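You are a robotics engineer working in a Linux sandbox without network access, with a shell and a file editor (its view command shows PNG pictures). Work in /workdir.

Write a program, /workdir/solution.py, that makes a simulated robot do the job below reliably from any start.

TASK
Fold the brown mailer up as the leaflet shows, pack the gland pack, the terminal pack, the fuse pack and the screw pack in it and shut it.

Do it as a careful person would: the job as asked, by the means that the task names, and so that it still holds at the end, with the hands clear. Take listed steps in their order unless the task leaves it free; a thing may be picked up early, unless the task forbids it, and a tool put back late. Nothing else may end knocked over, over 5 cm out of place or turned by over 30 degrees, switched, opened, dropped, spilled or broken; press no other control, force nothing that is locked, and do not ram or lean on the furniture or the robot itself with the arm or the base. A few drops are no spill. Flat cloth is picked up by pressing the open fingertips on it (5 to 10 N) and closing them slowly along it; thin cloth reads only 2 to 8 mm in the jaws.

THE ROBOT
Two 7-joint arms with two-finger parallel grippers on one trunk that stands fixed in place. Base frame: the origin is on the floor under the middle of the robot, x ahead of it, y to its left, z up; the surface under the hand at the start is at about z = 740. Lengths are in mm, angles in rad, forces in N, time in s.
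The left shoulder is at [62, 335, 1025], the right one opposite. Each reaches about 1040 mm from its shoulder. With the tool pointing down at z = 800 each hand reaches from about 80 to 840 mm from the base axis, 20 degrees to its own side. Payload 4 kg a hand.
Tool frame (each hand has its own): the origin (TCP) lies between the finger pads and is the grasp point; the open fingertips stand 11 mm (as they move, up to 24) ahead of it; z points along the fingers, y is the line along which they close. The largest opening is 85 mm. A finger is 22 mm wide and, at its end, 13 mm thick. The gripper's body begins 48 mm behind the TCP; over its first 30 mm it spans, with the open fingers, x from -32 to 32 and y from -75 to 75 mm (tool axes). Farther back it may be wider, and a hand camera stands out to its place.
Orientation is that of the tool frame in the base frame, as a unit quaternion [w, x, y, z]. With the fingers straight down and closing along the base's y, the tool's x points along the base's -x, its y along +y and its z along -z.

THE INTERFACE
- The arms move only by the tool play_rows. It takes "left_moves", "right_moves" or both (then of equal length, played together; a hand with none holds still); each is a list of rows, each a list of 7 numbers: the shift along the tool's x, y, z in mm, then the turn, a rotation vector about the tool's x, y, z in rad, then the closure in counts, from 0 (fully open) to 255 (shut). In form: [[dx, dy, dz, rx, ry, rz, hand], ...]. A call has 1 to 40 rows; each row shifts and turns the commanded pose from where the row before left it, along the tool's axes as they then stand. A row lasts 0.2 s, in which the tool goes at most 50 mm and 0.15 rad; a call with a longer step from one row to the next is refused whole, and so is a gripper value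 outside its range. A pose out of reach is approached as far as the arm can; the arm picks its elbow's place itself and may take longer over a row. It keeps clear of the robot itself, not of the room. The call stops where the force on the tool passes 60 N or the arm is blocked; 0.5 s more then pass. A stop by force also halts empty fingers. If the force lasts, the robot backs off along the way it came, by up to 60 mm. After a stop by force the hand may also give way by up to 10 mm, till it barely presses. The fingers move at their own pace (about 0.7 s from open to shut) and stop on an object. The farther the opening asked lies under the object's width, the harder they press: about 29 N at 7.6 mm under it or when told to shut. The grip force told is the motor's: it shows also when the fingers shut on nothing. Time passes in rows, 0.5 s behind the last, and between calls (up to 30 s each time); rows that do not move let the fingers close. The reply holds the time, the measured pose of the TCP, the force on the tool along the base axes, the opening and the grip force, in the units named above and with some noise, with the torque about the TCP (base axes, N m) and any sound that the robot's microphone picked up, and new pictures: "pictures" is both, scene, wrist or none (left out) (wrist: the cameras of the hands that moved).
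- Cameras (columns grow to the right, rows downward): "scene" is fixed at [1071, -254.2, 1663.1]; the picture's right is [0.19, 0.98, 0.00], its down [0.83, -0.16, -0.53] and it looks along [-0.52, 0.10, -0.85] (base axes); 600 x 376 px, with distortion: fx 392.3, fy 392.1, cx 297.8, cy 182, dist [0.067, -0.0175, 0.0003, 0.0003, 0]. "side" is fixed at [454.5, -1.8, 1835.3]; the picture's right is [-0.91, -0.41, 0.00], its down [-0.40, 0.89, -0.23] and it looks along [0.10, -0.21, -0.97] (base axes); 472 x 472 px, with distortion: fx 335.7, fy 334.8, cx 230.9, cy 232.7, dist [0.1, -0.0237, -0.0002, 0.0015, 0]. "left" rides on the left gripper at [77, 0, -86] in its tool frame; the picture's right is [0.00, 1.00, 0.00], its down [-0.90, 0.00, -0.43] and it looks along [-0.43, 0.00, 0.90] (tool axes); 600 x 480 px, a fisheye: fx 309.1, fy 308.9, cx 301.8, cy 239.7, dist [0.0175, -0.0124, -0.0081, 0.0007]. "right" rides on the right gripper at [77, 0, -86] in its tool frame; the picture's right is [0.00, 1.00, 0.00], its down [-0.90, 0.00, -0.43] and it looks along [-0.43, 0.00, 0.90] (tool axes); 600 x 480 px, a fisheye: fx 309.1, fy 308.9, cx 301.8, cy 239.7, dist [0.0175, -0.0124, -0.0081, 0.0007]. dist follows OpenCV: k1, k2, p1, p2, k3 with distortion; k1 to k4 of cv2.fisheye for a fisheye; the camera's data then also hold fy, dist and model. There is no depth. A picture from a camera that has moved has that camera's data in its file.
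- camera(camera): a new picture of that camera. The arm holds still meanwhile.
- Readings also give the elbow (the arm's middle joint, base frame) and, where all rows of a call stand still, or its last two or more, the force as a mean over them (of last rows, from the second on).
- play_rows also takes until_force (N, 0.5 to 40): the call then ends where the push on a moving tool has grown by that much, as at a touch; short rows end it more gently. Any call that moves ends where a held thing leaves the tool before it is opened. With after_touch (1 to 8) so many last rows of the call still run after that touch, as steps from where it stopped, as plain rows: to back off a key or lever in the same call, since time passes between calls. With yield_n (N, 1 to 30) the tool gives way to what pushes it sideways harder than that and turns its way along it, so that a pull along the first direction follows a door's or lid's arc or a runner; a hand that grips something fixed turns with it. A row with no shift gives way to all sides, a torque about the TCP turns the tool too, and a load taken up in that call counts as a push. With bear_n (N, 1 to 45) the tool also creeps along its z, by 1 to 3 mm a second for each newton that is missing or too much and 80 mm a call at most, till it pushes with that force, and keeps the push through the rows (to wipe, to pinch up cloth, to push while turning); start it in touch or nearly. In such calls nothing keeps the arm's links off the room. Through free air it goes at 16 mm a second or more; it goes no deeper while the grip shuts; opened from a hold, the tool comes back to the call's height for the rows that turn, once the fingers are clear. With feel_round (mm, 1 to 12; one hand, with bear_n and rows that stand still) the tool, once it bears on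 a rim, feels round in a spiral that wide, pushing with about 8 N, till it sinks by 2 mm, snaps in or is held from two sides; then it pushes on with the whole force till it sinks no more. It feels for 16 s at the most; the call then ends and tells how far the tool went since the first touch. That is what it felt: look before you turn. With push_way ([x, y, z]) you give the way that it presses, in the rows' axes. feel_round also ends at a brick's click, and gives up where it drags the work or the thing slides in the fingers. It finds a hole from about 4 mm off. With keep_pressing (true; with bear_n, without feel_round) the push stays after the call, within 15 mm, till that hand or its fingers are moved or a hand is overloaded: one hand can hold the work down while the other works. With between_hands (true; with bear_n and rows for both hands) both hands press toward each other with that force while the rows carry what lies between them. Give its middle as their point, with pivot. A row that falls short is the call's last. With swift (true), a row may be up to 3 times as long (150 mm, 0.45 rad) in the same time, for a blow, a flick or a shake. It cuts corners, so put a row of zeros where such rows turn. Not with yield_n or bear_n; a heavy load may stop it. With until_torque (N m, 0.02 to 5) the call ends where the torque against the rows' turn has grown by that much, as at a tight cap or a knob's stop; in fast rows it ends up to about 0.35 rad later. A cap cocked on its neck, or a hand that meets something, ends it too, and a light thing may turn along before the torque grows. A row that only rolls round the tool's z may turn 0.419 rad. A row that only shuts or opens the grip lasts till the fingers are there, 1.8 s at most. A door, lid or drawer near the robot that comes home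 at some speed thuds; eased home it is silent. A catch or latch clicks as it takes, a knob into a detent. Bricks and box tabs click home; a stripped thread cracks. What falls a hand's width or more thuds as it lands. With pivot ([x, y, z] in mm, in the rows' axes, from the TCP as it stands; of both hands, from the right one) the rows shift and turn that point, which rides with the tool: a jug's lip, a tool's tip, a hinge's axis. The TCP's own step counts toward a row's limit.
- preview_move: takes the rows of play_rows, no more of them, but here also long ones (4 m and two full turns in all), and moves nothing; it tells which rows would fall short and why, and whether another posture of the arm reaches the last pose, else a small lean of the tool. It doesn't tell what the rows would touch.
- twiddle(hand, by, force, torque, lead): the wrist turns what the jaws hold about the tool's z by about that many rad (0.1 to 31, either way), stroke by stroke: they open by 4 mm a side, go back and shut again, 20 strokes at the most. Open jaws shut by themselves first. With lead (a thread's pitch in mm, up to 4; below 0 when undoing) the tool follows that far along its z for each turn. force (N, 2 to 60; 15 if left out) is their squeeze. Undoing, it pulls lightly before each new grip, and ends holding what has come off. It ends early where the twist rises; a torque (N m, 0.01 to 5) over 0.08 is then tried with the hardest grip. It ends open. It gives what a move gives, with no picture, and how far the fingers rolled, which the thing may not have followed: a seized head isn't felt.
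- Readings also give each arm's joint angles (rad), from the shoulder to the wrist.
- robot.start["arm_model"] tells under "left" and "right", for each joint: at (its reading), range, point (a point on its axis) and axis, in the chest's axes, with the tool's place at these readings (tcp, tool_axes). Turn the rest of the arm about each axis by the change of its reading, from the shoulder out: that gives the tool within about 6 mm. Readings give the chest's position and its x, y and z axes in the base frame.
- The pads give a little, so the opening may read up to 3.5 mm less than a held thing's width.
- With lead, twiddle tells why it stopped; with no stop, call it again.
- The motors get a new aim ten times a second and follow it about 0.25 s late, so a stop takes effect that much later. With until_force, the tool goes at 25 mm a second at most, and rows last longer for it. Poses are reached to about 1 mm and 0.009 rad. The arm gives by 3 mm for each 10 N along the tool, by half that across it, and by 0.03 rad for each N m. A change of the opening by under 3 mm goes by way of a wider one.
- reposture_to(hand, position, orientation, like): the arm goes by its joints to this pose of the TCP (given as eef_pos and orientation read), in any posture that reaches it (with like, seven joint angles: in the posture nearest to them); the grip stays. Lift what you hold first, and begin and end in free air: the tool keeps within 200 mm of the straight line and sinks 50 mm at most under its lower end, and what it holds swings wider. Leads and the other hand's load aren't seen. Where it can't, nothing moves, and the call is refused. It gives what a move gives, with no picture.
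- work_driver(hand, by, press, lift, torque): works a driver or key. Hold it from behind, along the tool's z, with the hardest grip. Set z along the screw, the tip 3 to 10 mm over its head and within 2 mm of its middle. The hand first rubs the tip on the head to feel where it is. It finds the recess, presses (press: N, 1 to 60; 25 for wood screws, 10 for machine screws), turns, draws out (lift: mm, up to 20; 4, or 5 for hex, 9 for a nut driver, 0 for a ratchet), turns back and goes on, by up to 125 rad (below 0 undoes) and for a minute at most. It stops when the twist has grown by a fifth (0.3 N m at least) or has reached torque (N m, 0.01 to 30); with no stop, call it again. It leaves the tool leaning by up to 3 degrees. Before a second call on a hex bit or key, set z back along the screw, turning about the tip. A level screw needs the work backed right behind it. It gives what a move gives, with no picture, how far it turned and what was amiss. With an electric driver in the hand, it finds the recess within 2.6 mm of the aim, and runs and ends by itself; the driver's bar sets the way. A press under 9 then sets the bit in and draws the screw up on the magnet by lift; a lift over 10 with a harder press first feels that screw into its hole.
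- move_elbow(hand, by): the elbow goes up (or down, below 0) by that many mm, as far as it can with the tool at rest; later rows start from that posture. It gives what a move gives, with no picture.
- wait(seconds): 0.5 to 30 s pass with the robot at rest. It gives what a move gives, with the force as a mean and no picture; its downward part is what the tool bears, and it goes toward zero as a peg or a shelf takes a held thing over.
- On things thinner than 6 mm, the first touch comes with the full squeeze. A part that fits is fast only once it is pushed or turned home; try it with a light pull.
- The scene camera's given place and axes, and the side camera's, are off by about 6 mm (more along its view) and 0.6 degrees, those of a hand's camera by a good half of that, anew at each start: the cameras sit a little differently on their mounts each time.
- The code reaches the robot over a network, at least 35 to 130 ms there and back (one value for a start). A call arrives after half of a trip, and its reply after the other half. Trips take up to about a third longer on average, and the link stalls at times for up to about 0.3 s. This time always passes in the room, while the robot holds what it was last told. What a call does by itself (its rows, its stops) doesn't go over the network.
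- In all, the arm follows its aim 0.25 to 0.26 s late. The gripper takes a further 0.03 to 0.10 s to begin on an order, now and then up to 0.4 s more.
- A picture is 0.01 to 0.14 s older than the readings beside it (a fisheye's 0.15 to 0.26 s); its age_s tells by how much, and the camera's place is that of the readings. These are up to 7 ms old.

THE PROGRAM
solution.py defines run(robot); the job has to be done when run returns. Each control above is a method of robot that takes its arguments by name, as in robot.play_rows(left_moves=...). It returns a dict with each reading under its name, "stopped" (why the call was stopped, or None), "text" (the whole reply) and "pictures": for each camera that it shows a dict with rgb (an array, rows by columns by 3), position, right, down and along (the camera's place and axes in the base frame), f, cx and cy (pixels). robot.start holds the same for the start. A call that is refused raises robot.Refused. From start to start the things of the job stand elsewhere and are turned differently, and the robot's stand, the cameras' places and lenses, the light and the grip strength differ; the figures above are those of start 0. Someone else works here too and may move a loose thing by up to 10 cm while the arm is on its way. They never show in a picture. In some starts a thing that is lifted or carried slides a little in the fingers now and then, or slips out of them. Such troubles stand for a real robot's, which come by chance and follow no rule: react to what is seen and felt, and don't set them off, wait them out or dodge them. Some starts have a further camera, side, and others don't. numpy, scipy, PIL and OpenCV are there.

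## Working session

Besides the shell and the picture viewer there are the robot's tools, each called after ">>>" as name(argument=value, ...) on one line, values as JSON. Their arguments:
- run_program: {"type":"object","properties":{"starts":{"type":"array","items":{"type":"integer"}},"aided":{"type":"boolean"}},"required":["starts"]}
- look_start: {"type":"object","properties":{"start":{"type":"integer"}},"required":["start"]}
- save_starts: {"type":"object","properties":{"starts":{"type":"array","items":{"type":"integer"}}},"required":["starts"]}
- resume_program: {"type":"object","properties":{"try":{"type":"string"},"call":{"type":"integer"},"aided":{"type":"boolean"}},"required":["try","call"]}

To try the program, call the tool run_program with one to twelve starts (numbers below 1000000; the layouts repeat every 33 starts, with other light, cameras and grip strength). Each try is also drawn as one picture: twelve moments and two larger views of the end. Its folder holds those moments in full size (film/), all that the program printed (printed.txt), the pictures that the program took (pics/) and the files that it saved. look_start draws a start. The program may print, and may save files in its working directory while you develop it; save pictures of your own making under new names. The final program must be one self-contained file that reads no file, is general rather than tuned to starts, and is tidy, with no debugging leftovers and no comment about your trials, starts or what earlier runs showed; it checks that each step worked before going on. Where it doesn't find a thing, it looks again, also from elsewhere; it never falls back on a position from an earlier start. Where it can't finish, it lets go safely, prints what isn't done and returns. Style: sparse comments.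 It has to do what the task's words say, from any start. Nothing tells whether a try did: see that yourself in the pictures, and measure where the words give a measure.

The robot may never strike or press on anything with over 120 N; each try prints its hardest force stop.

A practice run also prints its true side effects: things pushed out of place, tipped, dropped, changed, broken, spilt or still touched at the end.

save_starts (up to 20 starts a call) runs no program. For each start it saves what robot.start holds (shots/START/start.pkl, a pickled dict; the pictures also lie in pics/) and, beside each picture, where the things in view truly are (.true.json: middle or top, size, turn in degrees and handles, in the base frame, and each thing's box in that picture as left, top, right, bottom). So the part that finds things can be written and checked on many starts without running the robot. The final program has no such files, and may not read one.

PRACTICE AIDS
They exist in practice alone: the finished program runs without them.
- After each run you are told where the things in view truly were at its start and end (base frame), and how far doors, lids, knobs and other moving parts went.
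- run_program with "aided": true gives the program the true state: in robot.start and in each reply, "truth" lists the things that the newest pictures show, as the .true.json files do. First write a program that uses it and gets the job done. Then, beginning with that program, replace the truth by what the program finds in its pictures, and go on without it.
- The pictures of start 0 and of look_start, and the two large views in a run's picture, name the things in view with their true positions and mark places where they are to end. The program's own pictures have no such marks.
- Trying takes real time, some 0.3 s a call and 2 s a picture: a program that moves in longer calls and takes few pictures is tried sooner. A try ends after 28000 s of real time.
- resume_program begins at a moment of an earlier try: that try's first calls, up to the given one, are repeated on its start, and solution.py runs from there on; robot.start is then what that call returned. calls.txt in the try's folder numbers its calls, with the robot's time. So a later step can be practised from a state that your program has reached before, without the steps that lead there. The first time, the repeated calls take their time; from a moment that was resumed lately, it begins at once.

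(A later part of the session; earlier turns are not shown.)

>>> run_program(starts=[103,106,110,111,113,117,119,121,124], aided=true)

```text
start 103: the program ran to its end; ended at 698 s after 390 calls; force stops 0; side effects: none; picture: runs/091_start103/film.png
truly, at the start (base frame, mm): brown mailer middle [447.0, -103.0, 741.0], turned -80.0 degrees; gland pack middle [641.0, 131.0, 751.0], turned -51.0 degrees; brown mailer inside top [451.0, -102.0, 743.0], turned -80.0 degrees; terminal pack middle [382.0, -388.0, 750.0], turned 152.0 degrees; fuse pack middle [430.0, 293.0, 749.0], turned -156.0 degrees; screw pack middle [456.0, -466.0, 749.0], turned 152.0 degrees; brown mailer left wall top middle [419.0, 65.0, 741.0], turned to 0.0 degrees (shut 90.0, open 0.0); brown mailer left inner wall middle [413.0, 99.0, 741.0], turned to 0.0 degrees (shut 90.0, open 0.0); brown mailer right inner wall middle [481.0, -304.0, 741.0], turned to 0.0 degrees (shut 90.0, open 0.0); brown mailer right wall top middle [475.0, -270.0, 741.0], turned to 0.0 degrees (shut 90.0, open 0.0); brown mailer left outer wall middle [425.0, 30.0, 741.0], turned to 0.0 degrees (shut 90.0, open 0.0); brown mailer right outer wall middle [469.0, -236.0, 741.0], turned to 0.0 degrees (shut 90.0, open 0.0); brown mailer left back ear middle [519.0, 40.0, 741.0], turned to 0.0 degrees (shut 90.0, open 0.0); brown mailer right front ear middle [375.0, -245.0, 741.0], turned to -0.0 degrees (shut 90.0, open 0.0); brown mailer right back ear middle [561.0, -214.0, 741.0], turned to 0.0 degrees (shut 90.0, open 0.0); brown mailer left front ear middle [333.0, 9.0, 741.0], turned to -0.0 degrees (shut 90.0, open 0.0)
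truly, at the end (base frame, mm): brown mailer middle [473.0, 1.0, 741.0], turned 87.0 degrees; brown mailer left wall top middle [467.0, -99.0, 804.0], turned to 93.1 degrees (shut 90.0, open 0.0); brown mailer right wall top middle [479.0, 101.0, 804.0], turned to 91.8 degrees (shut 90.0, open 0.0); brown mailer left outer wall middle [467.0, -102.0, 773.0], turned to 89.6 degrees (shut 90.0, open 0.0); brown mailer right outer wall middle [480.0, 104.0, 773.0], turned to 89.6 degrees (shut 90.0, open 0.0); brown mailer right lid wing middle [475.0, 93.0, 781.0], turned to 89.0 degrees (shut 90.0, open 0.0); brown mailer left lid wing middle [464.0, -91.0, 781.0], turned to 88.8 degrees (shut 90.0, open 0.0); brown mailer left inner wall middle [467.0, -95.0, 773.0], turned to 86.5 degrees (shut 90.0, open 0.0); brown mailer right inner wall middle [479.0, 97.0, 773.0], turned to 87.6 degrees (shut 90.0, open 0.0); brown mailer lid middle [468.0, 1.0, 804.0], turned to 93.3 degrees (shut 90.0, open 0.0); brown mailer back wall middle [407.0, 5.0, 773.0], turned to 86.7 degrees (shut 90.0, open 0.0); brown mailer tuck flap middle [532.0, -3.0, 776.0], turned to 86.0 degrees (shut 90.0, open 0.0); brown mailer front wall middle [536.0, -3.0, 773.0], turned to 91.2 degrees (shut 90.0, open 0.0)
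truly, parts that move: brown mailer left wall top turns from 90 (shut) to 0 (open) degrees: 0 at the start, -0.5 to 98.7 on the way, 93.1 at the end; brown mailer left inner wall turns from 90 (shut) to 0 (open) degrees: 0 at the start, 0 to 106.5 on the way, 86.5 at the end; brown mailer right inner wall turns from 90 (shut) to 0 (open) degrees: 0 at the start, 0 to 107.2 on the way, 87.6 at the end; brown mailer right wall top turns from 90 (shut) to 0 (open) degrees: 0 at the start, 0 to 98.7 on the way, 91.8 at the end; brown mailer left outer wall turns from 90 (shut) to 0 (open) degrees: 0 at the start, -0.1 to 90.5 on the way, 89.6 at the end; brown mailer right outer wall turns from 90 (shut) to 0 (open) degrees: 0 at the start, 0 to 90.4 on the way, 89.6 at the end; brown mailer left back ear turns from 90 (shut) to 0 (open) degrees: 0 at the start, -47.6 to 157 on the way, 89.5 at the end; brown mailer right front ear turns from 90 (shut) to 0 (open) degrees: -0 at the start, -27.9 to 161.5 on the way, 89.6 at the end
AGAIN stopped in row 10 (right hand): the held thing left the tool; the commanded pose is now the measured one t561
reached shut

start 106: the program ran to its end; ended at 716 s after 392 calls; force stops 0; side effects: none; picture: runs/091_start106/film.png
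truly, at the start (base frame, mm): brown mailer middle [611.0, 54.0, 741.0], turned -167.0 degrees; gland pack middle [623.0, 310.0, 751.0], turned 133.0 degrees; brown mailer inside top [612.0, 50.0, 743.0], turned -167.0 degrees; terminal pack middle [722.0, -318.0, 750.0], turned -117.0 degrees; fuse pack middle [467.0, 366.0, 749.0], turned -96.0 degrees; screw pack middle [492.0, -277.0, 749.0], turned 134.0 degrees; brown mailer front wall middle [590.0, 147.0, 741.0], turned to 0.0 degrees (shut 90.0, open 0.0); brown mailer right front ear middle [465.0, 118.0, 741.0], turned to -0.0 degrees (shut 90.0, open 0.0); brown mailer left front ear middle [716.0, 174.0, 741.0], turned to -0.0 degrees (shut 90.0, open 0.0); brown mailer right lid wing middle [539.0, -157.0, 741.0], turned to 0.0 degrees (shut 90.0, open 0.0); brown mailer right back ear middle [506.0, -66.0, 741.0], turned to 0.0 degrees (shut 90.0, open 0.0); brown mailer right outer wall middle [479.0, 25.0, 741.0], turned to -0.0 degrees (shut 90.0, open 0.0); brown mailer left outer wall middle [742.0, 84.0, 741.0], turned to 0.0 degrees (shut 90.0, open 0.0); brown mailer right wall top middle [445.0, 17.0, 741.0], turned to 0.0 degrees (shut 90.0, open 0.0); brown mailer left wall top middle [777.0, 91.0, 741.0], turned to 0.0 degrees (shut 90.0, open 0.0); brown mailer right inner wall middle [411.0, 10.0, 741.0], turned to 0.0 degrees (shut 90.0, open 0.0)
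truly, at the end (base frame, mm): brown mailer right wall top middle [468.0, 101.0, 804.0], turned to 92.6 degrees (shut 90.0, open 0.0); brown mailer left wall top middle [464.0, -100.0, 804.0], turned to 90.5 degrees (shut 90.0, open 0.0); brown mailer right outer wall middle [469.0, 104.0, 773.0], turned to 89.6 degrees (shut 90.0, open 0.0); brown mailer left outer wall middle [464.0, -103.0, 773.0], turned to 89.6 degrees (shut 90.0, open 0.0); brown mailer right lid wing middle [464.0, 93.0, 780.0], turned to 89.0 degrees (shut 90.0, open 0.0); brown mailer left lid wing middle [460.0, -92.0, 780.0], turned to 88.5 degrees (shut 90.0, open 0.0); brown mailer right inner wall middle [468.0, 97.0, 773.0], turned to 86.8 degrees (shut 90.0, open 0.0); brown mailer left inner wall middle [464.0, -96.0, 773.0], turned to 89.4 degrees (shut 90.0, open 0.0); brown mailer lid middle [461.0, 1.0, 804.0], turned to 93.6 degrees (shut 90.0, open 0.0); brown mailer back wall middle [400.0, 2.0, 773.0], turned to 86.9 degrees (shut 90.0, open 0.0); brown mailer tuck flap middle [525.0, -1.0, 775.0], turned to 85.7 degrees (shut 90.0, open 0.0); brown mailer front wall middle [529.0, -1.0, 773.0], turned to 91.2 degrees (shut 90.0, open 0.0)
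truly, parts that move: brown mailer front wall turns from 90 (shut) to 0 (open) degrees: 0 at the start, 0 to 147.2 on the way, 91.2 at the end; brown mailer right front ear turns from 90 (shut) to 0 (open) degrees: -0 at the start, -28.5 to 160 on the way, 89.6 at the end; brown mailer left front ear turns from 90 (shut) to 0 (open) degrees: -0 at the start, -28.5 to 154.1 on the way, 90 at the end; brown mailer right lid wing turns from 90 (shut) to 0 (open) degrees: 0 at the start, -0.5 to 95.1 on the way, 89 at the end; brown mailer right back ear turns from 90 (shut) to 0 (open) degrees: 0 at the start, -34 to 155.5 on the way, 89.5 at the end; brown mailer right outer wall turns from 90 (shut) to 0 (open) degrees: -0 at the start, -0.1 to 90.5 on the way, 89.6 at the end; brown mailer left outer wall turns from 90 (shut) to 0 (open) degrees: 0 at the start, -0.2 to 90.4 on the way, 89.6 at the end; brown mailer right wall top turns from 90 (shut) to 0 (open) degrees: 0 at the start, 0 to 98 on the way, 92.6 at the end
reached shut

start 110: the program ran to its end; ended at 705 s after 390 calls; force stops 0; side effects: none; picture: runs/091_start110/film.png
truly, at the start (base frame, mm): brown mailer middle [353.0, -39.0, 741.0], turned -86.0 degrees; gland pack middle [514.0, 294.0, 751.0], turned -42.0 degrees; brown mailer inside top [357.0, -39.0, 743.0], turned -86.0 degrees; terminal pack middle [503.0, -305.0, 750.0], turned -57.0 degrees; fuse pack middle [317.0, 282.0, 749.0], turned 132.0 degrees; screw pack middle [300.0, -326.0, 749.0], turned 117.0 degrees; brown mailer left lid wing middle [535.0, 88.0, 741.0], turned to 0.0 degrees (shut 90.0, open 0.0); brown mailer left back ear middle [438.0, 95.0, 741.0], turned to 0.0 degrees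 (shut 90.0, open 0.0); brown mailer right back ear middle [455.0, -162.0, 741.0], turned to 0.0 degrees (shut 90.0, open 0.0); brown mailer right lid wing middle [551.0, -142.0, 741.0], turned to 0.0 degrees (shut 90.0, open 0.0); brown mailer left inner wall middle [339.0, 164.0, 741.0], turned to 0.0 degrees (shut 90.0, open 0.0); brown mailer left wall top middle [342.0, 130.0, 741.0], turned to 0.0 degrees (shut 90.0, open 0.0); brown mailer right inner wall middle [366.0, -243.0, 741.0], turned to 0.0 degrees (shut 90.0, open 0.0); brown mailer right wall top middle [364.0, -209.0, 741.0], turned to 0.0 degrees (shut 90.0, open 0.0); brown mailer right outer wall middle [361.0, -174.0, 741.0], turned to 0.0 degrees (shut 90.0, open 0.0); brown mailer left outer wall middle [344.0, 95.0, 741.0], turned to 0.0 degrees (shut 90.0, open 0.0)
truly, at the end (base frame, mm): brown mailer right wall top middle [482.0, 102.0, 804.0], turned to 92.3 degrees (shut 90.0, open 0.0); brown mailer left wall top middle [474.0, -98.0, 804.0], turned to 92.2 degrees (shut 90.0, open 0.0); brown mailer right outer wall middle [482.0, 105.0, 773.0], turned to 89.6 degrees (shut 90.0, open 0.0); brown mailer right lid wing middle [478.0, 95.0, 781.0], turned to 89.0 degrees (shut 90.0, open 0.0); brown mailer right inner wall middle [482.0, 98.0, 773.0], turned to 87.0 degrees (shut 90.0, open 0.0); brown mailer left outer wall middle [474.0, -101.0, 773.0], turned to 89.6 degrees (shut 90.0, open 0.0); brown mailer right front ear middle [517.0, 101.0, 771.0], turned to 89.6 degrees (shut 90.0, open 0.0); brown mailer left lid wing middle [471.0, -90.0, 781.0], turned to 88.9 degrees (shut 90.0, open 0.0); brown mailer left inner wall middle [474.0, -94.0, 773.0], turned to 87.2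 degrees (shut 90.0, open 0.0); brown mailer lid middle [473.0, 2.0, 804.0], turned to 93.0 degrees (shut 90.0, open 0.0); brown mailer back wall middle [412.0, 5.0, 773.0], turned to 87.3 degrees (shut 90.0, open 0.0); brown mailer tuck flap middle [537.0, 0.0, 776.0], turned to 86.4 degrees (shut 90.0, open 0.0); brown mailer front wall middle [541.0, 0.0, 773.0], turned to 91.2 degrees (shut 90.0, open 0.0); leaflet middle [836.0, -177.0, 873.0], turned -101.0 degrees
truly, parts that move: brown mailer left lid wing turns from 90 (shut) to 0 (open) degrees: 0 at the start, -0.1 to 93.8 on the way, 88.9 at the end; brown mailer left back ear turns from 90 (shut) to 0 (open) degrees: 0 at the start, -51.3 to 155.8 on the way, 89.7 at the end; brown mailer right back ear turns from 90 (shut) to 0 (open) degrees: 0 at the start, -51.3 to 157.6 on the way, 89.6 at the end; brown mailer right lid wing turns from 90 (shut) to 0 (open) degrees: 0 at the start, -0.9 to 95.7 on the way, 89 at the end; brown mailer left inner wall turns from 90 (shut) to 0 (open) degrees: 0 at the start, 0 to 109.5 on the way, 87.2 at the end; brown mailer left wall top turns from 90 (shut) to 0 (open) degrees: 0 at the start, -0.5 to 98.8 on the way, 92.2 at the end; brown mailer right inner wall turns from 90 (shut) to 0 (open) degrees: 0 at the start, 0 to 109.3 on the way, 87 at the end; brown mailer right wall top turns from 90 (shut) to 0 (open) degrees: 0 at the start, 0 to 98.8 on the way, 92.3 at the end
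reached shut

start 111: the program ran to its end; ended at 663 s after 368 calls; force stops 0; side effects: none; picture: runs/091_start111/film.png
truly, at the start (base frame, mm): brown mailer middle [388.0, 57.0, 741.0], turned -110.0 degrees; gland pack middle [621.0, 342.0, 751.0], turned -73.0 degrees; brown mailer inside top [392.0, 56.0, 743.0], turned -110.0 degrees; terminal pack middle [609.0, -407.0, 750.0], turned -72.0 degrees; fuse pack middle [446.0, 399.0, 749.0], turned 80.0 degrees; screw pack middle [591.0, -272.0, 749.0], turned 170.0 degrees; brown mailer right lid wing middle [527.0, -117.0, 741.0], turned to 0.0 degrees (shut 90.0, open 0.0); brown mailer left inner wall middle [459.0, 249.0, 741.0], turned to 0.0 degrees (shut 90.0, open 0.0); brown mailer left wall top middle [447.0, 216.0, 741.0], turned to 0.0 degrees (shut 90.0, open 0.0); brown mailer left outer wall middle [435.0, 184.0, 741.0], turned to 0.0 degrees (shut 90.0, open 0.0); brown mailer right back ear middle [432.0, -96.0, 741.0], turned to 0.0 degrees (shut 90.0, open 0.0); brown mailer lid middle [566.0, -9.0, 741.0], turned to 0.0 degrees (shut 90.0, open 0.0); brown mailer left front ear middle [344.0, 210.0, 741.0], turned to -0.0 degrees (shut 90.0, open 0.0); brown mailer left back ear middle [521.0, 145.0, 741.0], turned to 0.0 degrees (shut 90.0, open 0.0); brown mailer tuck flap middle [650.0, -40.0, 741.0], turned to -0.0 degrees (shut 90.0, open 0.0); brown mailer back wall middle [478.0, 24.0, 741.0], turned to -0.0 degrees (shut 90.0, open 0.0)
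truly, at the end (base frame, mm): brown mailer right wall top middle [472.0, 101.0, 804.0], turned to 91.7 degrees (shut 90.0, open 0.0); brown mailer left wall top middle [466.0, -99.0, 805.0], turned to 89.6 degrees (shut 90.0, open 0.0); brown mailer right outer wall middle [472.0, 105.0, 773.0], turned to 89.6 degrees (shut 90.0, open 0.0); brown mailer left outer wall middle [466.0, -102.0, 773.0], turned to 89.6 degrees (shut 90.0, open 0.0); brown mailer right lid wing middle [467.0, 94.0, 780.0], turned to 89.0 degrees (shut 90.0, open 0.0); brown mailer right inner wall middle [471.0, 98.0, 773.0], turned to 87.7 degrees (shut 90.0, open 0.0); brown mailer left lid wing middle [462.0, -91.0, 780.0], turned to 87.9 degrees (shut 90.0, open 0.0); brown mailer left inner wall middle [466.0, -96.0, 774.0], turned to 90.8 degrees (shut 90.0, open 0.0); brown mailer lid middle [464.0, 1.0, 803.0], turned to 94.1 degrees (shut 90.0, open 0.0); brown mailer back wall middle [403.0, 3.0, 773.0], turned to 86.8 degrees (shut 90.0, open 0.0); brown mailer tuck flap middle [528.0, 0.0, 775.0], turned to 85.3 degrees (shut 90.0, open 0.0); brown mailer front wall middle [532.0, -1.0, 773.0], turned to 91.2 degrees (shut 90.0, open 0.0)
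truly, parts that move: brown mailer right lid wing turns from 90 (shut) to 0 (open) degrees: 0 at the start, 0 to 94.5 on the way, 89 at the end; brown mailer left inner wall turns from 90 (shut) to 0 (open) degrees: 0 at the start, 0 to 108.9 on the way, 90.8 at the end; brown mailer left wall top turns from 90 (shut) to 0 (open) degrees: 0 at the start, -0.4 to 98.4 on the way, 89.6 at the end; brown mailer left outer wall turns from 90 (shut) to 0 (open) degrees: 0 at the start, -0.1 to 90.5 on the way, 89.6 at the end; brown mailer right back ear turns from 90 (shut) to 0 (open) degrees: 0 at the start, -44.5 to 156.6 on the way, 89.5 at the end; brown mailer lid turns from 90 (shut) to 0 (open) degrees: 0 at the start, 0 to 94.1 on the way, 94.1 at the end; brown mailer left front ear turns from 90 (shut) to 0 (open) degrees: -0 at the start, -30.1 to 160.5 on the way, 90 at the end; brown mailer left back ear turns from 90 (shut) to 0 (open) degrees: 0 at the start, -44.5 to 157.3 on the way, 90 at the end
AGAIN stopped in row 11 (right hand): the force on the tool changed by as much as was asked; the commanded pos t501
reached shut

start 113: the program ran to its end; ended at 732 s after 415 calls; force stops 0; side effects: none; picture: runs/091_start113/film.png
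truly, at the start (base frame, mm): brown mailer middle [437.0, -38.0, 741.0], turned -96.0 degrees; gland pack middle [496.0, 247.0, 751.0], turned 35.0 degrees; brown mailer inside top [441.0, -39.0, 743.0], turned -96.0 degrees; terminal pack middle [546.0, -385.0, 750.0], turned 39.0 degrees; fuse pack middle [529.0, 384.0, 749.0], turned -34.0 degrees; screw pack middle [570.0, -290.0, 749.0], turned -126.0 degrees; brown mailer right back ear middle [517.0, -177.0, 741.0], turned to 0.0 degrees (shut 90.0, open 0.0); brown mailer right lid wing middle [614.0, -174.0, 741.0], turned to 0.0 degrees (shut 90.0, open 0.0); brown mailer right wall top middle [419.0, -207.0, 741.0], turned to 0.0 degrees (shut 90.0, open 0.0); brown mailer right inner wall middle [415.0, -241.0, 741.0], turned to 0.0 degrees (shut 90.0, open 0.0); brown mailer right outer wall middle [422.0, -173.0, 741.0], turned to 0.0 degrees (shut 90.0, open 0.0); brown mailer left inner wall middle [459.0, 164.0, 741.0], turned to 0.0 degrees (shut 90.0, open 0.0); brown mailer left wall top middle [455.0, 130.0, 741.0], turned to 0.0 degrees (shut 90.0, open 0.0); brown mailer left outer wall middle [452.0, 96.0, 741.0], turned to 0.0 degrees (shut 90.0, open 0.0); brown mailer left back ear middle [545.0, 79.0, 741.0], turned to 0.0 degrees (shut 90.0, open 0.0); brown mailer back wall middle [532.0, -49.0, 741.0], turned to -0.0 degrees (shut 90.0, open 0.0)
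truly, at the end (base frame, mm): brown mailer middle [469.0, 1.0, 741.0], turned 91.0 degrees; brown mailer right wall top middle [468.0, 101.0, 805.0], turned to 86.9 degrees (shut 90.0, open 0.0); brown mailer left wall top middle [470.0, -99.0, 804.0], turned to 92.4 degrees (shut 90.0, open 0.0); brown mailer left outer wall middle [470.0, -102.0, 773.0], turned to 89.6 degrees (shut 90.0, open 0.0); brown mailer right outer wall middle [467.0, 105.0, 773.0], turned to 89.6 degrees (shut 90.0, open 0.0); brown mailer left lid wing middle [467.0, -91.0, 781.0], turned to 88.6 degrees (shut 90.0, open 0.0); brown mailer right lid wing middle [464.0, 94.0, 781.0], turned to 89.0 degrees (shut 90.0, open 0.0); brown mailer right inner wall middle [468.0, 98.0, 774.0], turned to 92.4 degrees (shut 90.0, open 0.0); brown mailer left inner wall middle [470.0, -95.0, 773.0], turned to 87.3 degrees (shut 90.0, open 0.0); brown mailer right front ear middle [502.0, 102.0, 771.0], turned to 89.6 degrees (shut 90.0, open 0.0); brown mailer lid middle [464.0, 1.0, 804.0], turned to 93.0 degrees (shut 90.0, open 0.0); brown mailer back wall middle [403.0, 0.0, 773.0], turned to 87.1 degrees (shut 90.0, open 0.0); brown mailer tuck flap middle [528.0, 2.0, 776.0], turned to 86.4 degrees (shut 90.0, open 0.0); brown mailer front wall middle [532.0, 2.0, 773.0], turned to 91.2 degrees (shut 90.0, open 0.0)
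truly, parts that move: brown mailer right back ear turns from 90 (shut) to 0 (open) degrees: 0 at the start, -41.1 to 157.5 on the way, 89.5 at the end; brown mailer right lid wing turns from 90 (shut) to 0 (open) degrees: 0 at the start, -0.3 to 95 on the way, 89 at the end; brown mailer right wall top turns from 90 (shut) to 0 (open) degrees: 0 at the start, -0.3 to 97.9 on the way, 86.9 at the end; brown mailer right inner wall turns from 90 (shut) to 0 (open) degrees: 0 at the start, 0 to 108.8 on the way, 92.4 at the end; brown mailer right outer wall turns from 90 (shut) to 0 (open) degrees: 0 at the start, 0 to 90.5 on the way, 89.6 at the end; brown mailer left inner wall turns from 90 (shut) to 0 (open) degrees: 0 at the start, 0 to 110 on the way, 87.3 at the end; brown mailer left wall top turns from 90 (shut) to 0 (open) degrees: 0 at the start, -0.4 to 98.5 on the way, 92.4 at the end; brown mailer left outer wall turns from 90 (shut) to 0 (open) degrees: 0 at the start, -0.1 to 90.5 on the way, 89.6 at the end
reached shut

start 117: the program ran to its end; ended at 714 s after 394 calls; force stops 0; side effects: none; picture: runs/091_start117/film.png
truly, at the start (base frame, mm): brown mailer middle [500.0, -7.0, 742.0], turned 18.0 degrees; gland pack middle [507.0, 345.0, 751.0], turned -37.0 degrees; brown mailer inside top [498.0, -3.0, 743.0], turned 18.0 degrees; terminal pack middle [372.0, -362.0, 750.0], turned -13.0 degrees; fuse pack middle [477.0, 481.0, 749.0], turned 174.0 degrees; screw pack middle [580.0, -378.0, 749.0], turned 27.0 degrees; brown mailer left front ear middle [407.0, -137.0, 742.0], turned to 0.0 degrees (shut 90.0, open 0.0); brown mailer front wall middle [530.0, -98.0, 742.0], turned to 0.2 degrees (shut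 90.0, open 0.0); brown mailer right lid wing middle [549.0, 210.0, 742.0], turned to 0.0 degrees (shut 90.0, open 0.0); brown mailer lid middle [440.0, 173.0, 742.0], turned to 0.0 degrees (shut 90.0, open 0.0); brown mailer tuck flap middle [411.0, 258.0, 742.0], turned to 0.0 degrees (shut 90.0, open 0.0); brown mailer right back ear middle [592.0, 123.0, 742.0], turned to -0.0 degrees (shut 90.0, open 0.0); brown mailer back wall middle [470.0, 84.0, 742.0], turned to -0.0 degrees (shut 90.0, open 0.0); brown mailer left outer wall middle [372.0, -50.0, 742.0], turned to -0.0 degrees (shut 90.0, open 0.0); brown mailer left wall top middle [339.0, -61.0, 742.0], turned to 0.0 degrees (shut 90.0, open 0.0); brown mailer left lid wing middle [330.0, 137.0, 742.0], turned to 0.0 degrees (shut 90.0, open 0.0)
truly, at the end (base frame, mm): brown mailer middle [467.0, 1.0, 741.0], turned 89.0 degrees; brown mailer right wall top middle [469.0, 101.0, 805.0], turned to 88.8 degrees (shut 90.0, open 0.0); brown mailer left wall top middle [466.0, -100.0, 804.0], turned to 91.8 degrees (shut 90.0, open 0.0); brown mailer right outer wall middle [469.0, 104.0, 773.0], turned to 89.6 degrees (shut 90.0, open 0.0); brown mailer left outer wall middle [466.0, -103.0, 773.0], turned to 89.6 degrees (shut 90.0, open 0.0); brown mailer right lid wing middle [465.0, 93.0, 781.0], turned to 89.0 degrees (shut 90.0, open 0.0); brown mailer right inner wall middle [469.0, 97.0, 774.0], turned to 90.5 degrees (shut 90.0, open 0.0); brown mailer left lid wing middle [463.0, -92.0, 781.0], turned to 88.9 degrees (shut 90.0, open 0.0); brown mailer left inner wall middle [466.0, -96.0, 773.0], turned to 87.6 degrees (shut 90.0, open 0.0); brown mailer right front ear middle [503.0, 100.0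, 771.0], turned to 89.6 degrees (shut 90.0, open 0.0); brown mailer lid middle [462.0, 1.0, 804.0], turned to 93.2 degrees (shut 90.0, open 0.0); brown mailer back wall middle [402.0, 1.0, 773.0], turned to 86.8 degrees (shut 90.0, open 0.0); brown mailer tuck flap middle [526.0, 0.0, 776.0], turned to 86.2 degrees (shut 90.0, open 0.0); brown mailer front wall middle [531.0, 0.0, 773.0], turned to 91.2 degrees (shut 90.0, open 0.0); leaflet middle [799.0, 185.0, 873.0], turned -74.0 degrees
truly, parts that move: brown mailer left front ear turns from 90 (shut) to 0 (open) degrees: 0 at the start, -27.6 to 159.3 on the way, 89.6 at the end; brown mailer front wall turns from 90 (shut) to 0 (open) degrees: 0.2 at the start, 0.1 to 146.4 on the way, 91.2 at the end; brown mailer right lid wing turns from 90 (shut) to 0 (open) degrees: 0 at the start, -0.2 to 94 on the way, 89 at the end; brown mailer lid turns from 90 (shut) to 0 (open) degrees: 0 at the start, -0.1 to 93.2 on the way, 93.2 at the end; brown mailer tuck flap turns from 90 (shut) to 0 (open) degrees: 0 at the start, -0.1 to 127.7 on the way, 86.2 at the end; brown mailer right back ear turns from 90 (shut) to 0 (open) degrees: -0 at the start, -30.6 to 154 on the way, 89.5 at the end; brown mailer back wall turns from 90 (shut) to 0 (open) degrees: -0 at the start, -0.1 to 148.6 on the way, 86.8 at the end; brown mailer left outer wall turns from 90 (shut) to 0 (open) degrees: -0 at the start, -0.1 to 90.5 on the way, 89.6 at the end
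AGAIN stopped in row 3 (left hand): the held thing left the tool; the commanded pose is now the measured one t506
AGAIN the terminal pack isn't held as it should be t571
reached shut

start 119: the program ran to its end; ended at 697 s after 369 calls; force stops 0; side effects: none; picture: runs/091_start119/film.png
truly, at the start (base frame, mm): brown mailer middle [437.0, -33.0, 741.0], turned -69.0 degrees; gland pack middle [513.0, 200.0, 751.0], turned 32.0 degrees; brown mailer inside top [441.0, -31.0, 743.0], turned -69.0 degrees; terminal pack middle [401.0, -300.0, 750.0], turned 8.0 degrees; fuse pack middle [315.0, 366.0, 749.0], turned -2.0 degrees; screw pack middle [636.0, -440.0, 749.0], turned -120.0 degrees; brown mailer right front ear middle [395.0, -186.0, 741.0], turned to -0.0 degrees (shut 90.0, open 0.0); brown mailer left back ear middle [479.0, 121.0, 741.0], turned to 0.0 degrees (shut 90.0, open 0.0); brown mailer left wall top middle [377.0, 126.0, 741.0], turned to 0.0 degrees (shut 90.0, open 0.0); brown mailer left outer wall middle [389.0, 93.0, 741.0], turned to 0.0 degrees (shut 90.0, open 0.0); brown mailer left inner wall middle [365.0, 158.0, 741.0], turned to 0.0 degrees (shut 90.0, open 0.0); brown mailer right outer wall middle [485.0, -159.0, 741.0], turned to 0.0 degrees (shut 90.0, open 0.0); brown mailer right wall top middle [498.0, -191.0, 741.0], turned to 0.0 degrees (shut 90.0, open 0.0); brown mailer right inner wall middle [510.0, -223.0, 741.0], turned to 0.0 degrees (shut 90.0, open 0.0); brown mailer left lid wing middle [574.0, 143.0, 741.0], turned to 0.0 degrees (shut 90.0, open 0.0); brown mailer front wall middle [348.0, -67.0, 741.0], turned to 0.0 degrees (shut 90.0, open 0.0)
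truly, at the end (base frame, mm): brown mailer middle [474.0, 2.0, 741.0], turned 87.0 degrees; brown mailer right wall top middle [479.0, 102.0, 804.0], turned to 92.7 degrees (shut 90.0, open 0.0); brown mailer left wall top middle [470.0, -98.0, 804.0], turned to 91.9 degrees (shut 90.0, open 0.0); brown mailer right outer wall middle [479.0, 105.0, 773.0], turned to 89.6 degrees (shut 90.0, open 0.0); brown mailer right lid wing middle [474.0, 94.0, 780.0], turned to 89.0 degrees (shut 90.0, open 0.0); brown mailer left outer wall middle [470.0, -102.0, 773.0], turned to 89.6 degrees (shut 90.0, open 0.0); brown mailer right inner wall middle [479.0, 98.0, 773.0], turned to 86.6 degrees (shut 90.0, open 0.0); brown mailer left lid wing middle [466.0, -90.0, 780.0], turned to 89.0 degrees (shut 90.0, open 0.0); brown mailer left inner wall middle [470.0, -95.0, 773.0], turned to 87.5 degrees (shut 90.0, open 0.0); brown mailer right front ear middle [513.0, 100.0, 771.0], turned to 89.6 degrees (shut 90.0, open 0.0); brown mailer lid middle [469.0, 2.0, 804.0], turned to 94.0 degrees (shut 90.0, open 0.0); brown mailer back wall middle [408.0, 5.0, 773.0], turned to 86.4 degrees (shut 90.0, open 0.0); brown mailer tuck flap middle [533.0, -1.0, 775.0], turned to 85.3 degrees (shut 90.0, open 0.0); brown mailer front wall middle [538.0, -1.0, 773.0], turned to 91.2 degrees (shut 90.0, open 0.0)
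truly, parts that move: brown mailer right front ear turns from 90 (shut) to 0 (open) degrees: -0 at the start, -27.9 to 162.8 on the way, 89.6 at the end; brown mailer left back ear turns from 90 (shut) to 0 (open) degrees: 0 at the start, -46.1 to 156.7 on the way, 90 at the end; brown mailer left wall top turns from 90 (shut) to 0 (open) degrees: 0 at the start, -0.4 to 98.4 on the way, 91.9 at the end; brown mailer left outer wall turns from 90 (shut) to 0 (open) degrees: 0 at the start, 0 to 90.5 on the way, 89.6 at the end; brown mailer left inner wall turns from 90 (shut) to 0 (open) degrees: 0 at the start, 0 to 109.5 on the way, 87.5 at the end; brown mailer right outer wall turns from 90 (shut) to 0 (open) degrees: 0 at the start, -0.1 to 90.5 on the way, 89.6 at the end; brown mailer right wall top turns from 90 (shut) to 0 (open) degrees: 0 at the start, 0 to 98.4 on the way, 92.7 at the end; brown mailer right inner wall turns from 90 (shut) to 0 (open) degrees: 0 at the start, 0 to 109.1 on the way, 86.6 at the end
reached shut

start 121: the program ran to its end; ended at 705 s after 390 calls; force stops 0; side effects: none; picture: runs/091_start121/film.png
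truly, at the start (base frame, mm): brown mailer middle [423.0, 16.0, 741.0], turned -110.0 degrees; gland pack middle [342.0, 358.0, 751.0], turned -87.0 degrees; brown mailer inside top [426.0, 15.0, 743.0], turned -110.0 degrees; terminal pack middle [543.0, -368.0, 750.0], turned 92.0 degrees; fuse pack middle [624.0, 240.0, 749.0], turned 141.0 degrees; screw pack middle [328.0, -343.0, 749.0], turned 17.0 degrees; brown mailer right lid wing middle [563.0, -157.0, 741.0], turned to 0.0 degrees (shut 90.0, open 0.0); brown mailer right back ear middle [468.0, -137.0, 741.0], turned to 0.0 degrees (shut 90.0, open 0.0); brown mailer left outer wall middle [468.0, 143.0, 741.0], turned to 0.0 degrees (shut 90.0, open 0.0); brown mailer left wall top middle [480.0, 176.0, 741.0], turned to 0.0 degrees (shut 90.0, open 0.0); brown mailer left front ear middle [377.0, 169.0, 741.0], turned to -0.0 degrees (shut 90.0, open 0.0); brown mailer left inner wall middle [491.0, 208.0, 741.0], turned to 0.0 degrees (shut 90.0, open 0.0); brown mailer right outer wall middle [377.0, -111.0, 741.0], turned to 0.0 degrees (shut 90.0, open 0.0); brown mailer right wall top middle [365.0, -144.0, 741.0], turned to 0.0 degrees (shut 90.0, open 0.0); brown mailer lid middle [601.0, -48.0, 741.0], turned to 0.0 degrees (shut 90.0, open 0.0); brown mailer back wall middle [513.0, -16.0, 741.0], turned to -0.0 degrees (shut 90.0, open 0.0)
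truly, at the end (base frame, mm): brown mailer middle [469.0, -1.0, 741.0], turned 90.0 degrees; brown mailer right wall top middle [469.0, 99.0, 804.0], turned to 90.6 degrees (shut 90.0, open 0.0); brown mailer left wall top middle [469.0, -101.0, 805.0], turned to 90.0 degrees (shut 90.0, open 0.0); brown mailer left outer wall middle [469.0, -105.0, 773.0], turned to 89.6 degrees (shut 90.0, open 0.0); brown mailer right outer wall middle [469.0, 102.0, 773.0], turned to 89.6 degrees (shut 90.0, open 0.0); brown mailer left lid wing middle [465.0, -94.0, 781.0], turned to 87.9 degrees (shut 90.0, open 0.0); brown mailer right lid wing middle [465.0, 91.0, 781.0], turned to 89.0 degrees (shut 90.0, open 0.0); brown mailer right inner wall middle [469.0, 95.0, 773.0], turned to 88.8 degrees (shut 90.0, open 0.0); brown mailer right front ear middle [504.0, 99.0, 771.0], turned to 89.6 degrees (shut 90.0, open 0.0); brown mailer lid middle [464.0, -1.0, 805.0], turned to 93.0 degrees (shut 90.0, open 0.0); brown mailer back wall middle [403.0, -1.0, 773.0], turned to 86.7 degrees (shut 90.0, open 0.0); brown mailer tuck flap middle [528.0, -1.0, 777.0], turned to 86.3 degrees (shut 90.0, open 0.0); brown mailer front wall middle [532.0, -1.0, 773.0], turned to 91.2 degrees (shut 90.0, open 0.0)
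truly, parts that move: brown mailer right lid wing turns from 90 (shut) to 0 (open) degrees: 0 at the start, 0 to 94.4 on the way, 89 at the end; brown mailer right back ear turns from 90 (shut) to 0 (open) degrees: 0 at the start, -41.6 to 155.9 on the way, 89.5 at the end; brown mailer left outer wall turns from 90 (shut) to 0 (open) degrees: 0 at the start, 0 to 90.5 on the way, 89.6 at the end; brown mailer left wall top turns from 90 (shut) to 0 (open) degrees: 0 at the start, -0.5 to 98.1 on the way, 90 at the end; brown mailer left front ear turns from 90 (shut) to 0 (open) degrees: -0 at the start, -27.9 to 161 on the way, 89.6 at the end; brown mailer left inner wall turns from 90 (shut) to 0 (open) degrees: 0 at the start, 0 to 108.2 on the way, 91.1 at the end; brown mailer right outer wall turns from 90 (shut) to 0 (open) degrees: 0 at the start, -0.1 to 90.5 on the way, 89.6 at the end; brown mailer right wall top turns from 90 (shut) to 0 (open) degrees: 0 at the start, -0.2 to 98.4 on the way, 90.6 at the end
reached shut

start 124: the program ran to its end; ended at 688 s after 368 calls; force stops 0; side effects: none; picture: runs/091_start124/film.png
truly, at the start (base frame, mm): brown mailer middle [541.0, -91.0, 741.0], turned 130.0 degrees; gland pack middle [456.0, 442.0, 751.0], turned -25.0 degrees; brown mailer inside top [538.0, -93.0, 743.0], turned 130.0 degrees; terminal pack middle [706.0, -339.0, 750.0], turned 22.0 degrees; fuse pack middle [513.0, 212.0, 749.0], turned 57.0 degrees; screw pack middle [516.0, -394.0, 749.0], turned -123.0 degrees; brown mailer left back ear middle [550.0, -250.0, 741.0], turned to 0.0 degrees (shut 90.0, open 0.0); brown mailer back wall middle [467.0, -152.0, 741.0], turned to -0.0 degrees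 (shut 90.0, open 0.0); brown mailer left lid wing middle [468.0, -301.0, 741.0], turned to 0.0 degrees (shut 90.0, open 0.0); brown mailer lid middle [395.0, -212.0, 741.0], turned to -0.0 degrees (shut 90.0, open 0.0); brown mailer left outer wall middle [627.0, -195.0, 741.0], turned to 0.0 degrees (shut 90.0, open 0.0); brown mailer left wall top middle [649.0, -222.0, 741.0], turned to 0.0 degrees (shut 90.0, open 0.0); brown mailer right inner wall middle [410.0, 66.0, 741.0], turned to 0.0 degrees (shut 90.0, open 0.0); brown mailer right wall top middle [432.0, 40.0, 741.0], turned to 0.0 degrees (shut 90.0, open 0.0); brown mailer right outer wall middle [454.0, 13.0, 741.0], turned to 0.0 degrees (shut 90.0, open 0.0); brown mailer right front ear middle [531.0, 68.0, 741.0], turned to -0.0 degrees (shut 90.0, open 0.0)
truly, at the end (base frame, mm): brown mailer middle [469.0, 2.0, 741.0], turned 89.0 degrees; brown mailer right wall top middle [470.0, 102.0, 804.0], turned to 91.7 degrees (shut 90.0, open 0.0); brown mailer left wall top middle [468.0, -99.0, 804.0], turned to 93.0 degrees (shut 90.0, open 0.0); brown mailer left outer wall middle [468.0, -102.0, 773.0], turned to 89.6 degrees (shut 90.0, open 0.0); brown mailer right outer wall middle [470.0, 105.0, 773.0], turned to 89.6 degrees (shut 90.0, open 0.0); brown mailer right lid wing middle [466.0, 94.0, 781.0], turned to 89.0 degrees (shut 90.0, open 0.0); brown mailer left lid wing middle [464.0, -91.0, 781.0], turned to 88.8 degrees (shut 90.0, open 0.0); brown mailer right inner wall middle [470.0, 98.0, 773.0], turned to 87.6 degrees (shut 90.0, open 0.0); brown mailer left inner wall middle [468.0, -95.0, 773.0], turned to 86.4 degrees (shut 90.0, open 0.0); brown mailer right front ear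 middle [505.0, 101.0, 772.0], turned to 89.6 degrees (shut 90.0, open 0.0); brown mailer lid middle [464.0, 2.0, 804.0], turned to 93.5 degrees (shut 90.0, open 0.0); brown mailer back wall middle [403.0, 2.0, 773.0], turned to 86.5 degrees (shut 90.0, open 0.0); brown mailer tuck flap middle [528.0, 1.0, 776.0], turned to 85.7 degrees (shut 90.0, open 0.0); brown mailer front wall middle [533.0, 1.0, 773.0], turned to 90.1 degrees (shut 90.0, open 0.0)
truly, parts that move: brown mailer left back ear turns from 90 (shut) to 0 (open) degrees: 0 at the start, -34.1 to 154.3 on the way, 90 at the end; brown mailer back wall turns from 90 (shut) to 0 (open) degrees: -0 at the start, -0 to 149.5 on the way, 86.5 at the end; brown mailer left lid wing turns from 90 (shut) to 0 (open) degrees: 0 at the start, -0.1 to 96.4 on the way, 88.8 at the end; brown mailer lid turns from 90 (shut) to 0 (open) degrees: -0 at the start, -0.2 to 93.5 on the way, 93.5 at the end; brown mailer left outer wall turns from 90 (shut) to 0 (open) degrees: 0 at the start, -0.1 to 90.4 on the way, 89.6 at the end; brown mailer left wall top turns from 90 (shut) to 0 (open) degrees: 0 at the start, -0.4 to 98.8 on the way, 93 at the end; brown mailer right inner wall turns from 90 (shut) to 0 (open) degrees: 0 at the start, 0 to 108.2 on the way, 87.6 at the end; brown mailer right wall top turns from 90 (shut) to 0 (open) degrees: 0 at the start, 0 to 98.7 on the way, 91.7 at the end
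reached shut
```

```bash
cd /workdir && ls && wc -l src/*.py
```

```text
cam.py
dev.py
e1.py
e_main.py
e_stand.py
e_tilt.py
e_wig.py
final_080.py
fitc.py
geo.py
kin.py
lib.py
lib0.py
lm
mk.py
mkfinal.py
pics
runs
sheet.py
shots
solution.py
src
src_059
src_067
src_070
src_071
src_072
src_073pre
src_075
src_079
src_084
start0
t10.py
t11.py
t12.py
t13.py
t14.py
t15.py
t16.py
t17.py
t18.py
t19.py
t2.py
t20.py
t21.py
t22.py
t23.py
t24.py
t3.py
t4.py
t5.py
t6.py
t7.py
t8.py
t9.py
tr.py
v
  152 src/a_core.py
  319 src/b_see.py
  332 src/c_fold.py
   94 src/d_pack.py
  471 src/e_job.py
   73 src/z_dev.py
 1441 total
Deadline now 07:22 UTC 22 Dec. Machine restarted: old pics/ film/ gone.
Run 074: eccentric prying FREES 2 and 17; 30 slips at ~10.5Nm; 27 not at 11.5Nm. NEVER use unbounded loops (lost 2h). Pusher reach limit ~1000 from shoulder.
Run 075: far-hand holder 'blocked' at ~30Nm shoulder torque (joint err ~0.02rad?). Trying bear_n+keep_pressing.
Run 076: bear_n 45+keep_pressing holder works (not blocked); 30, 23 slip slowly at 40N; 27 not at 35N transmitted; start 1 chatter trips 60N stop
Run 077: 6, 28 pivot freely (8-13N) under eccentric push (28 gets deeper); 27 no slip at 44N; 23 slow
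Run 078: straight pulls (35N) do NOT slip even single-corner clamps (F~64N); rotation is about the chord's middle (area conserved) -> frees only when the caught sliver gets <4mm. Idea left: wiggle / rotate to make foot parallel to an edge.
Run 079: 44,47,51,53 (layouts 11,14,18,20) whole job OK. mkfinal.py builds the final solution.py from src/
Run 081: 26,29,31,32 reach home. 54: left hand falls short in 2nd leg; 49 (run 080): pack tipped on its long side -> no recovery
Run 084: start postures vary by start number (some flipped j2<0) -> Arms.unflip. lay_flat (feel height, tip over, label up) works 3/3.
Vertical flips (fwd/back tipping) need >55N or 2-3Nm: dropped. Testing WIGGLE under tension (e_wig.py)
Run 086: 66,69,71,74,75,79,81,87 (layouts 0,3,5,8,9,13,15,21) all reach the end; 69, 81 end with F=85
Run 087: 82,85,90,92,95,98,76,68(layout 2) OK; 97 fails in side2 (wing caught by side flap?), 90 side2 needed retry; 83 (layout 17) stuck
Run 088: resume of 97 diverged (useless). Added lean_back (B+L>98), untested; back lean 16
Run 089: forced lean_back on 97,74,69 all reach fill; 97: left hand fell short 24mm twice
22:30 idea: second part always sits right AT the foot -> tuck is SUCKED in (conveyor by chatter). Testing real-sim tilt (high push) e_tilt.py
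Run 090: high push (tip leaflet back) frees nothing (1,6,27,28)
```

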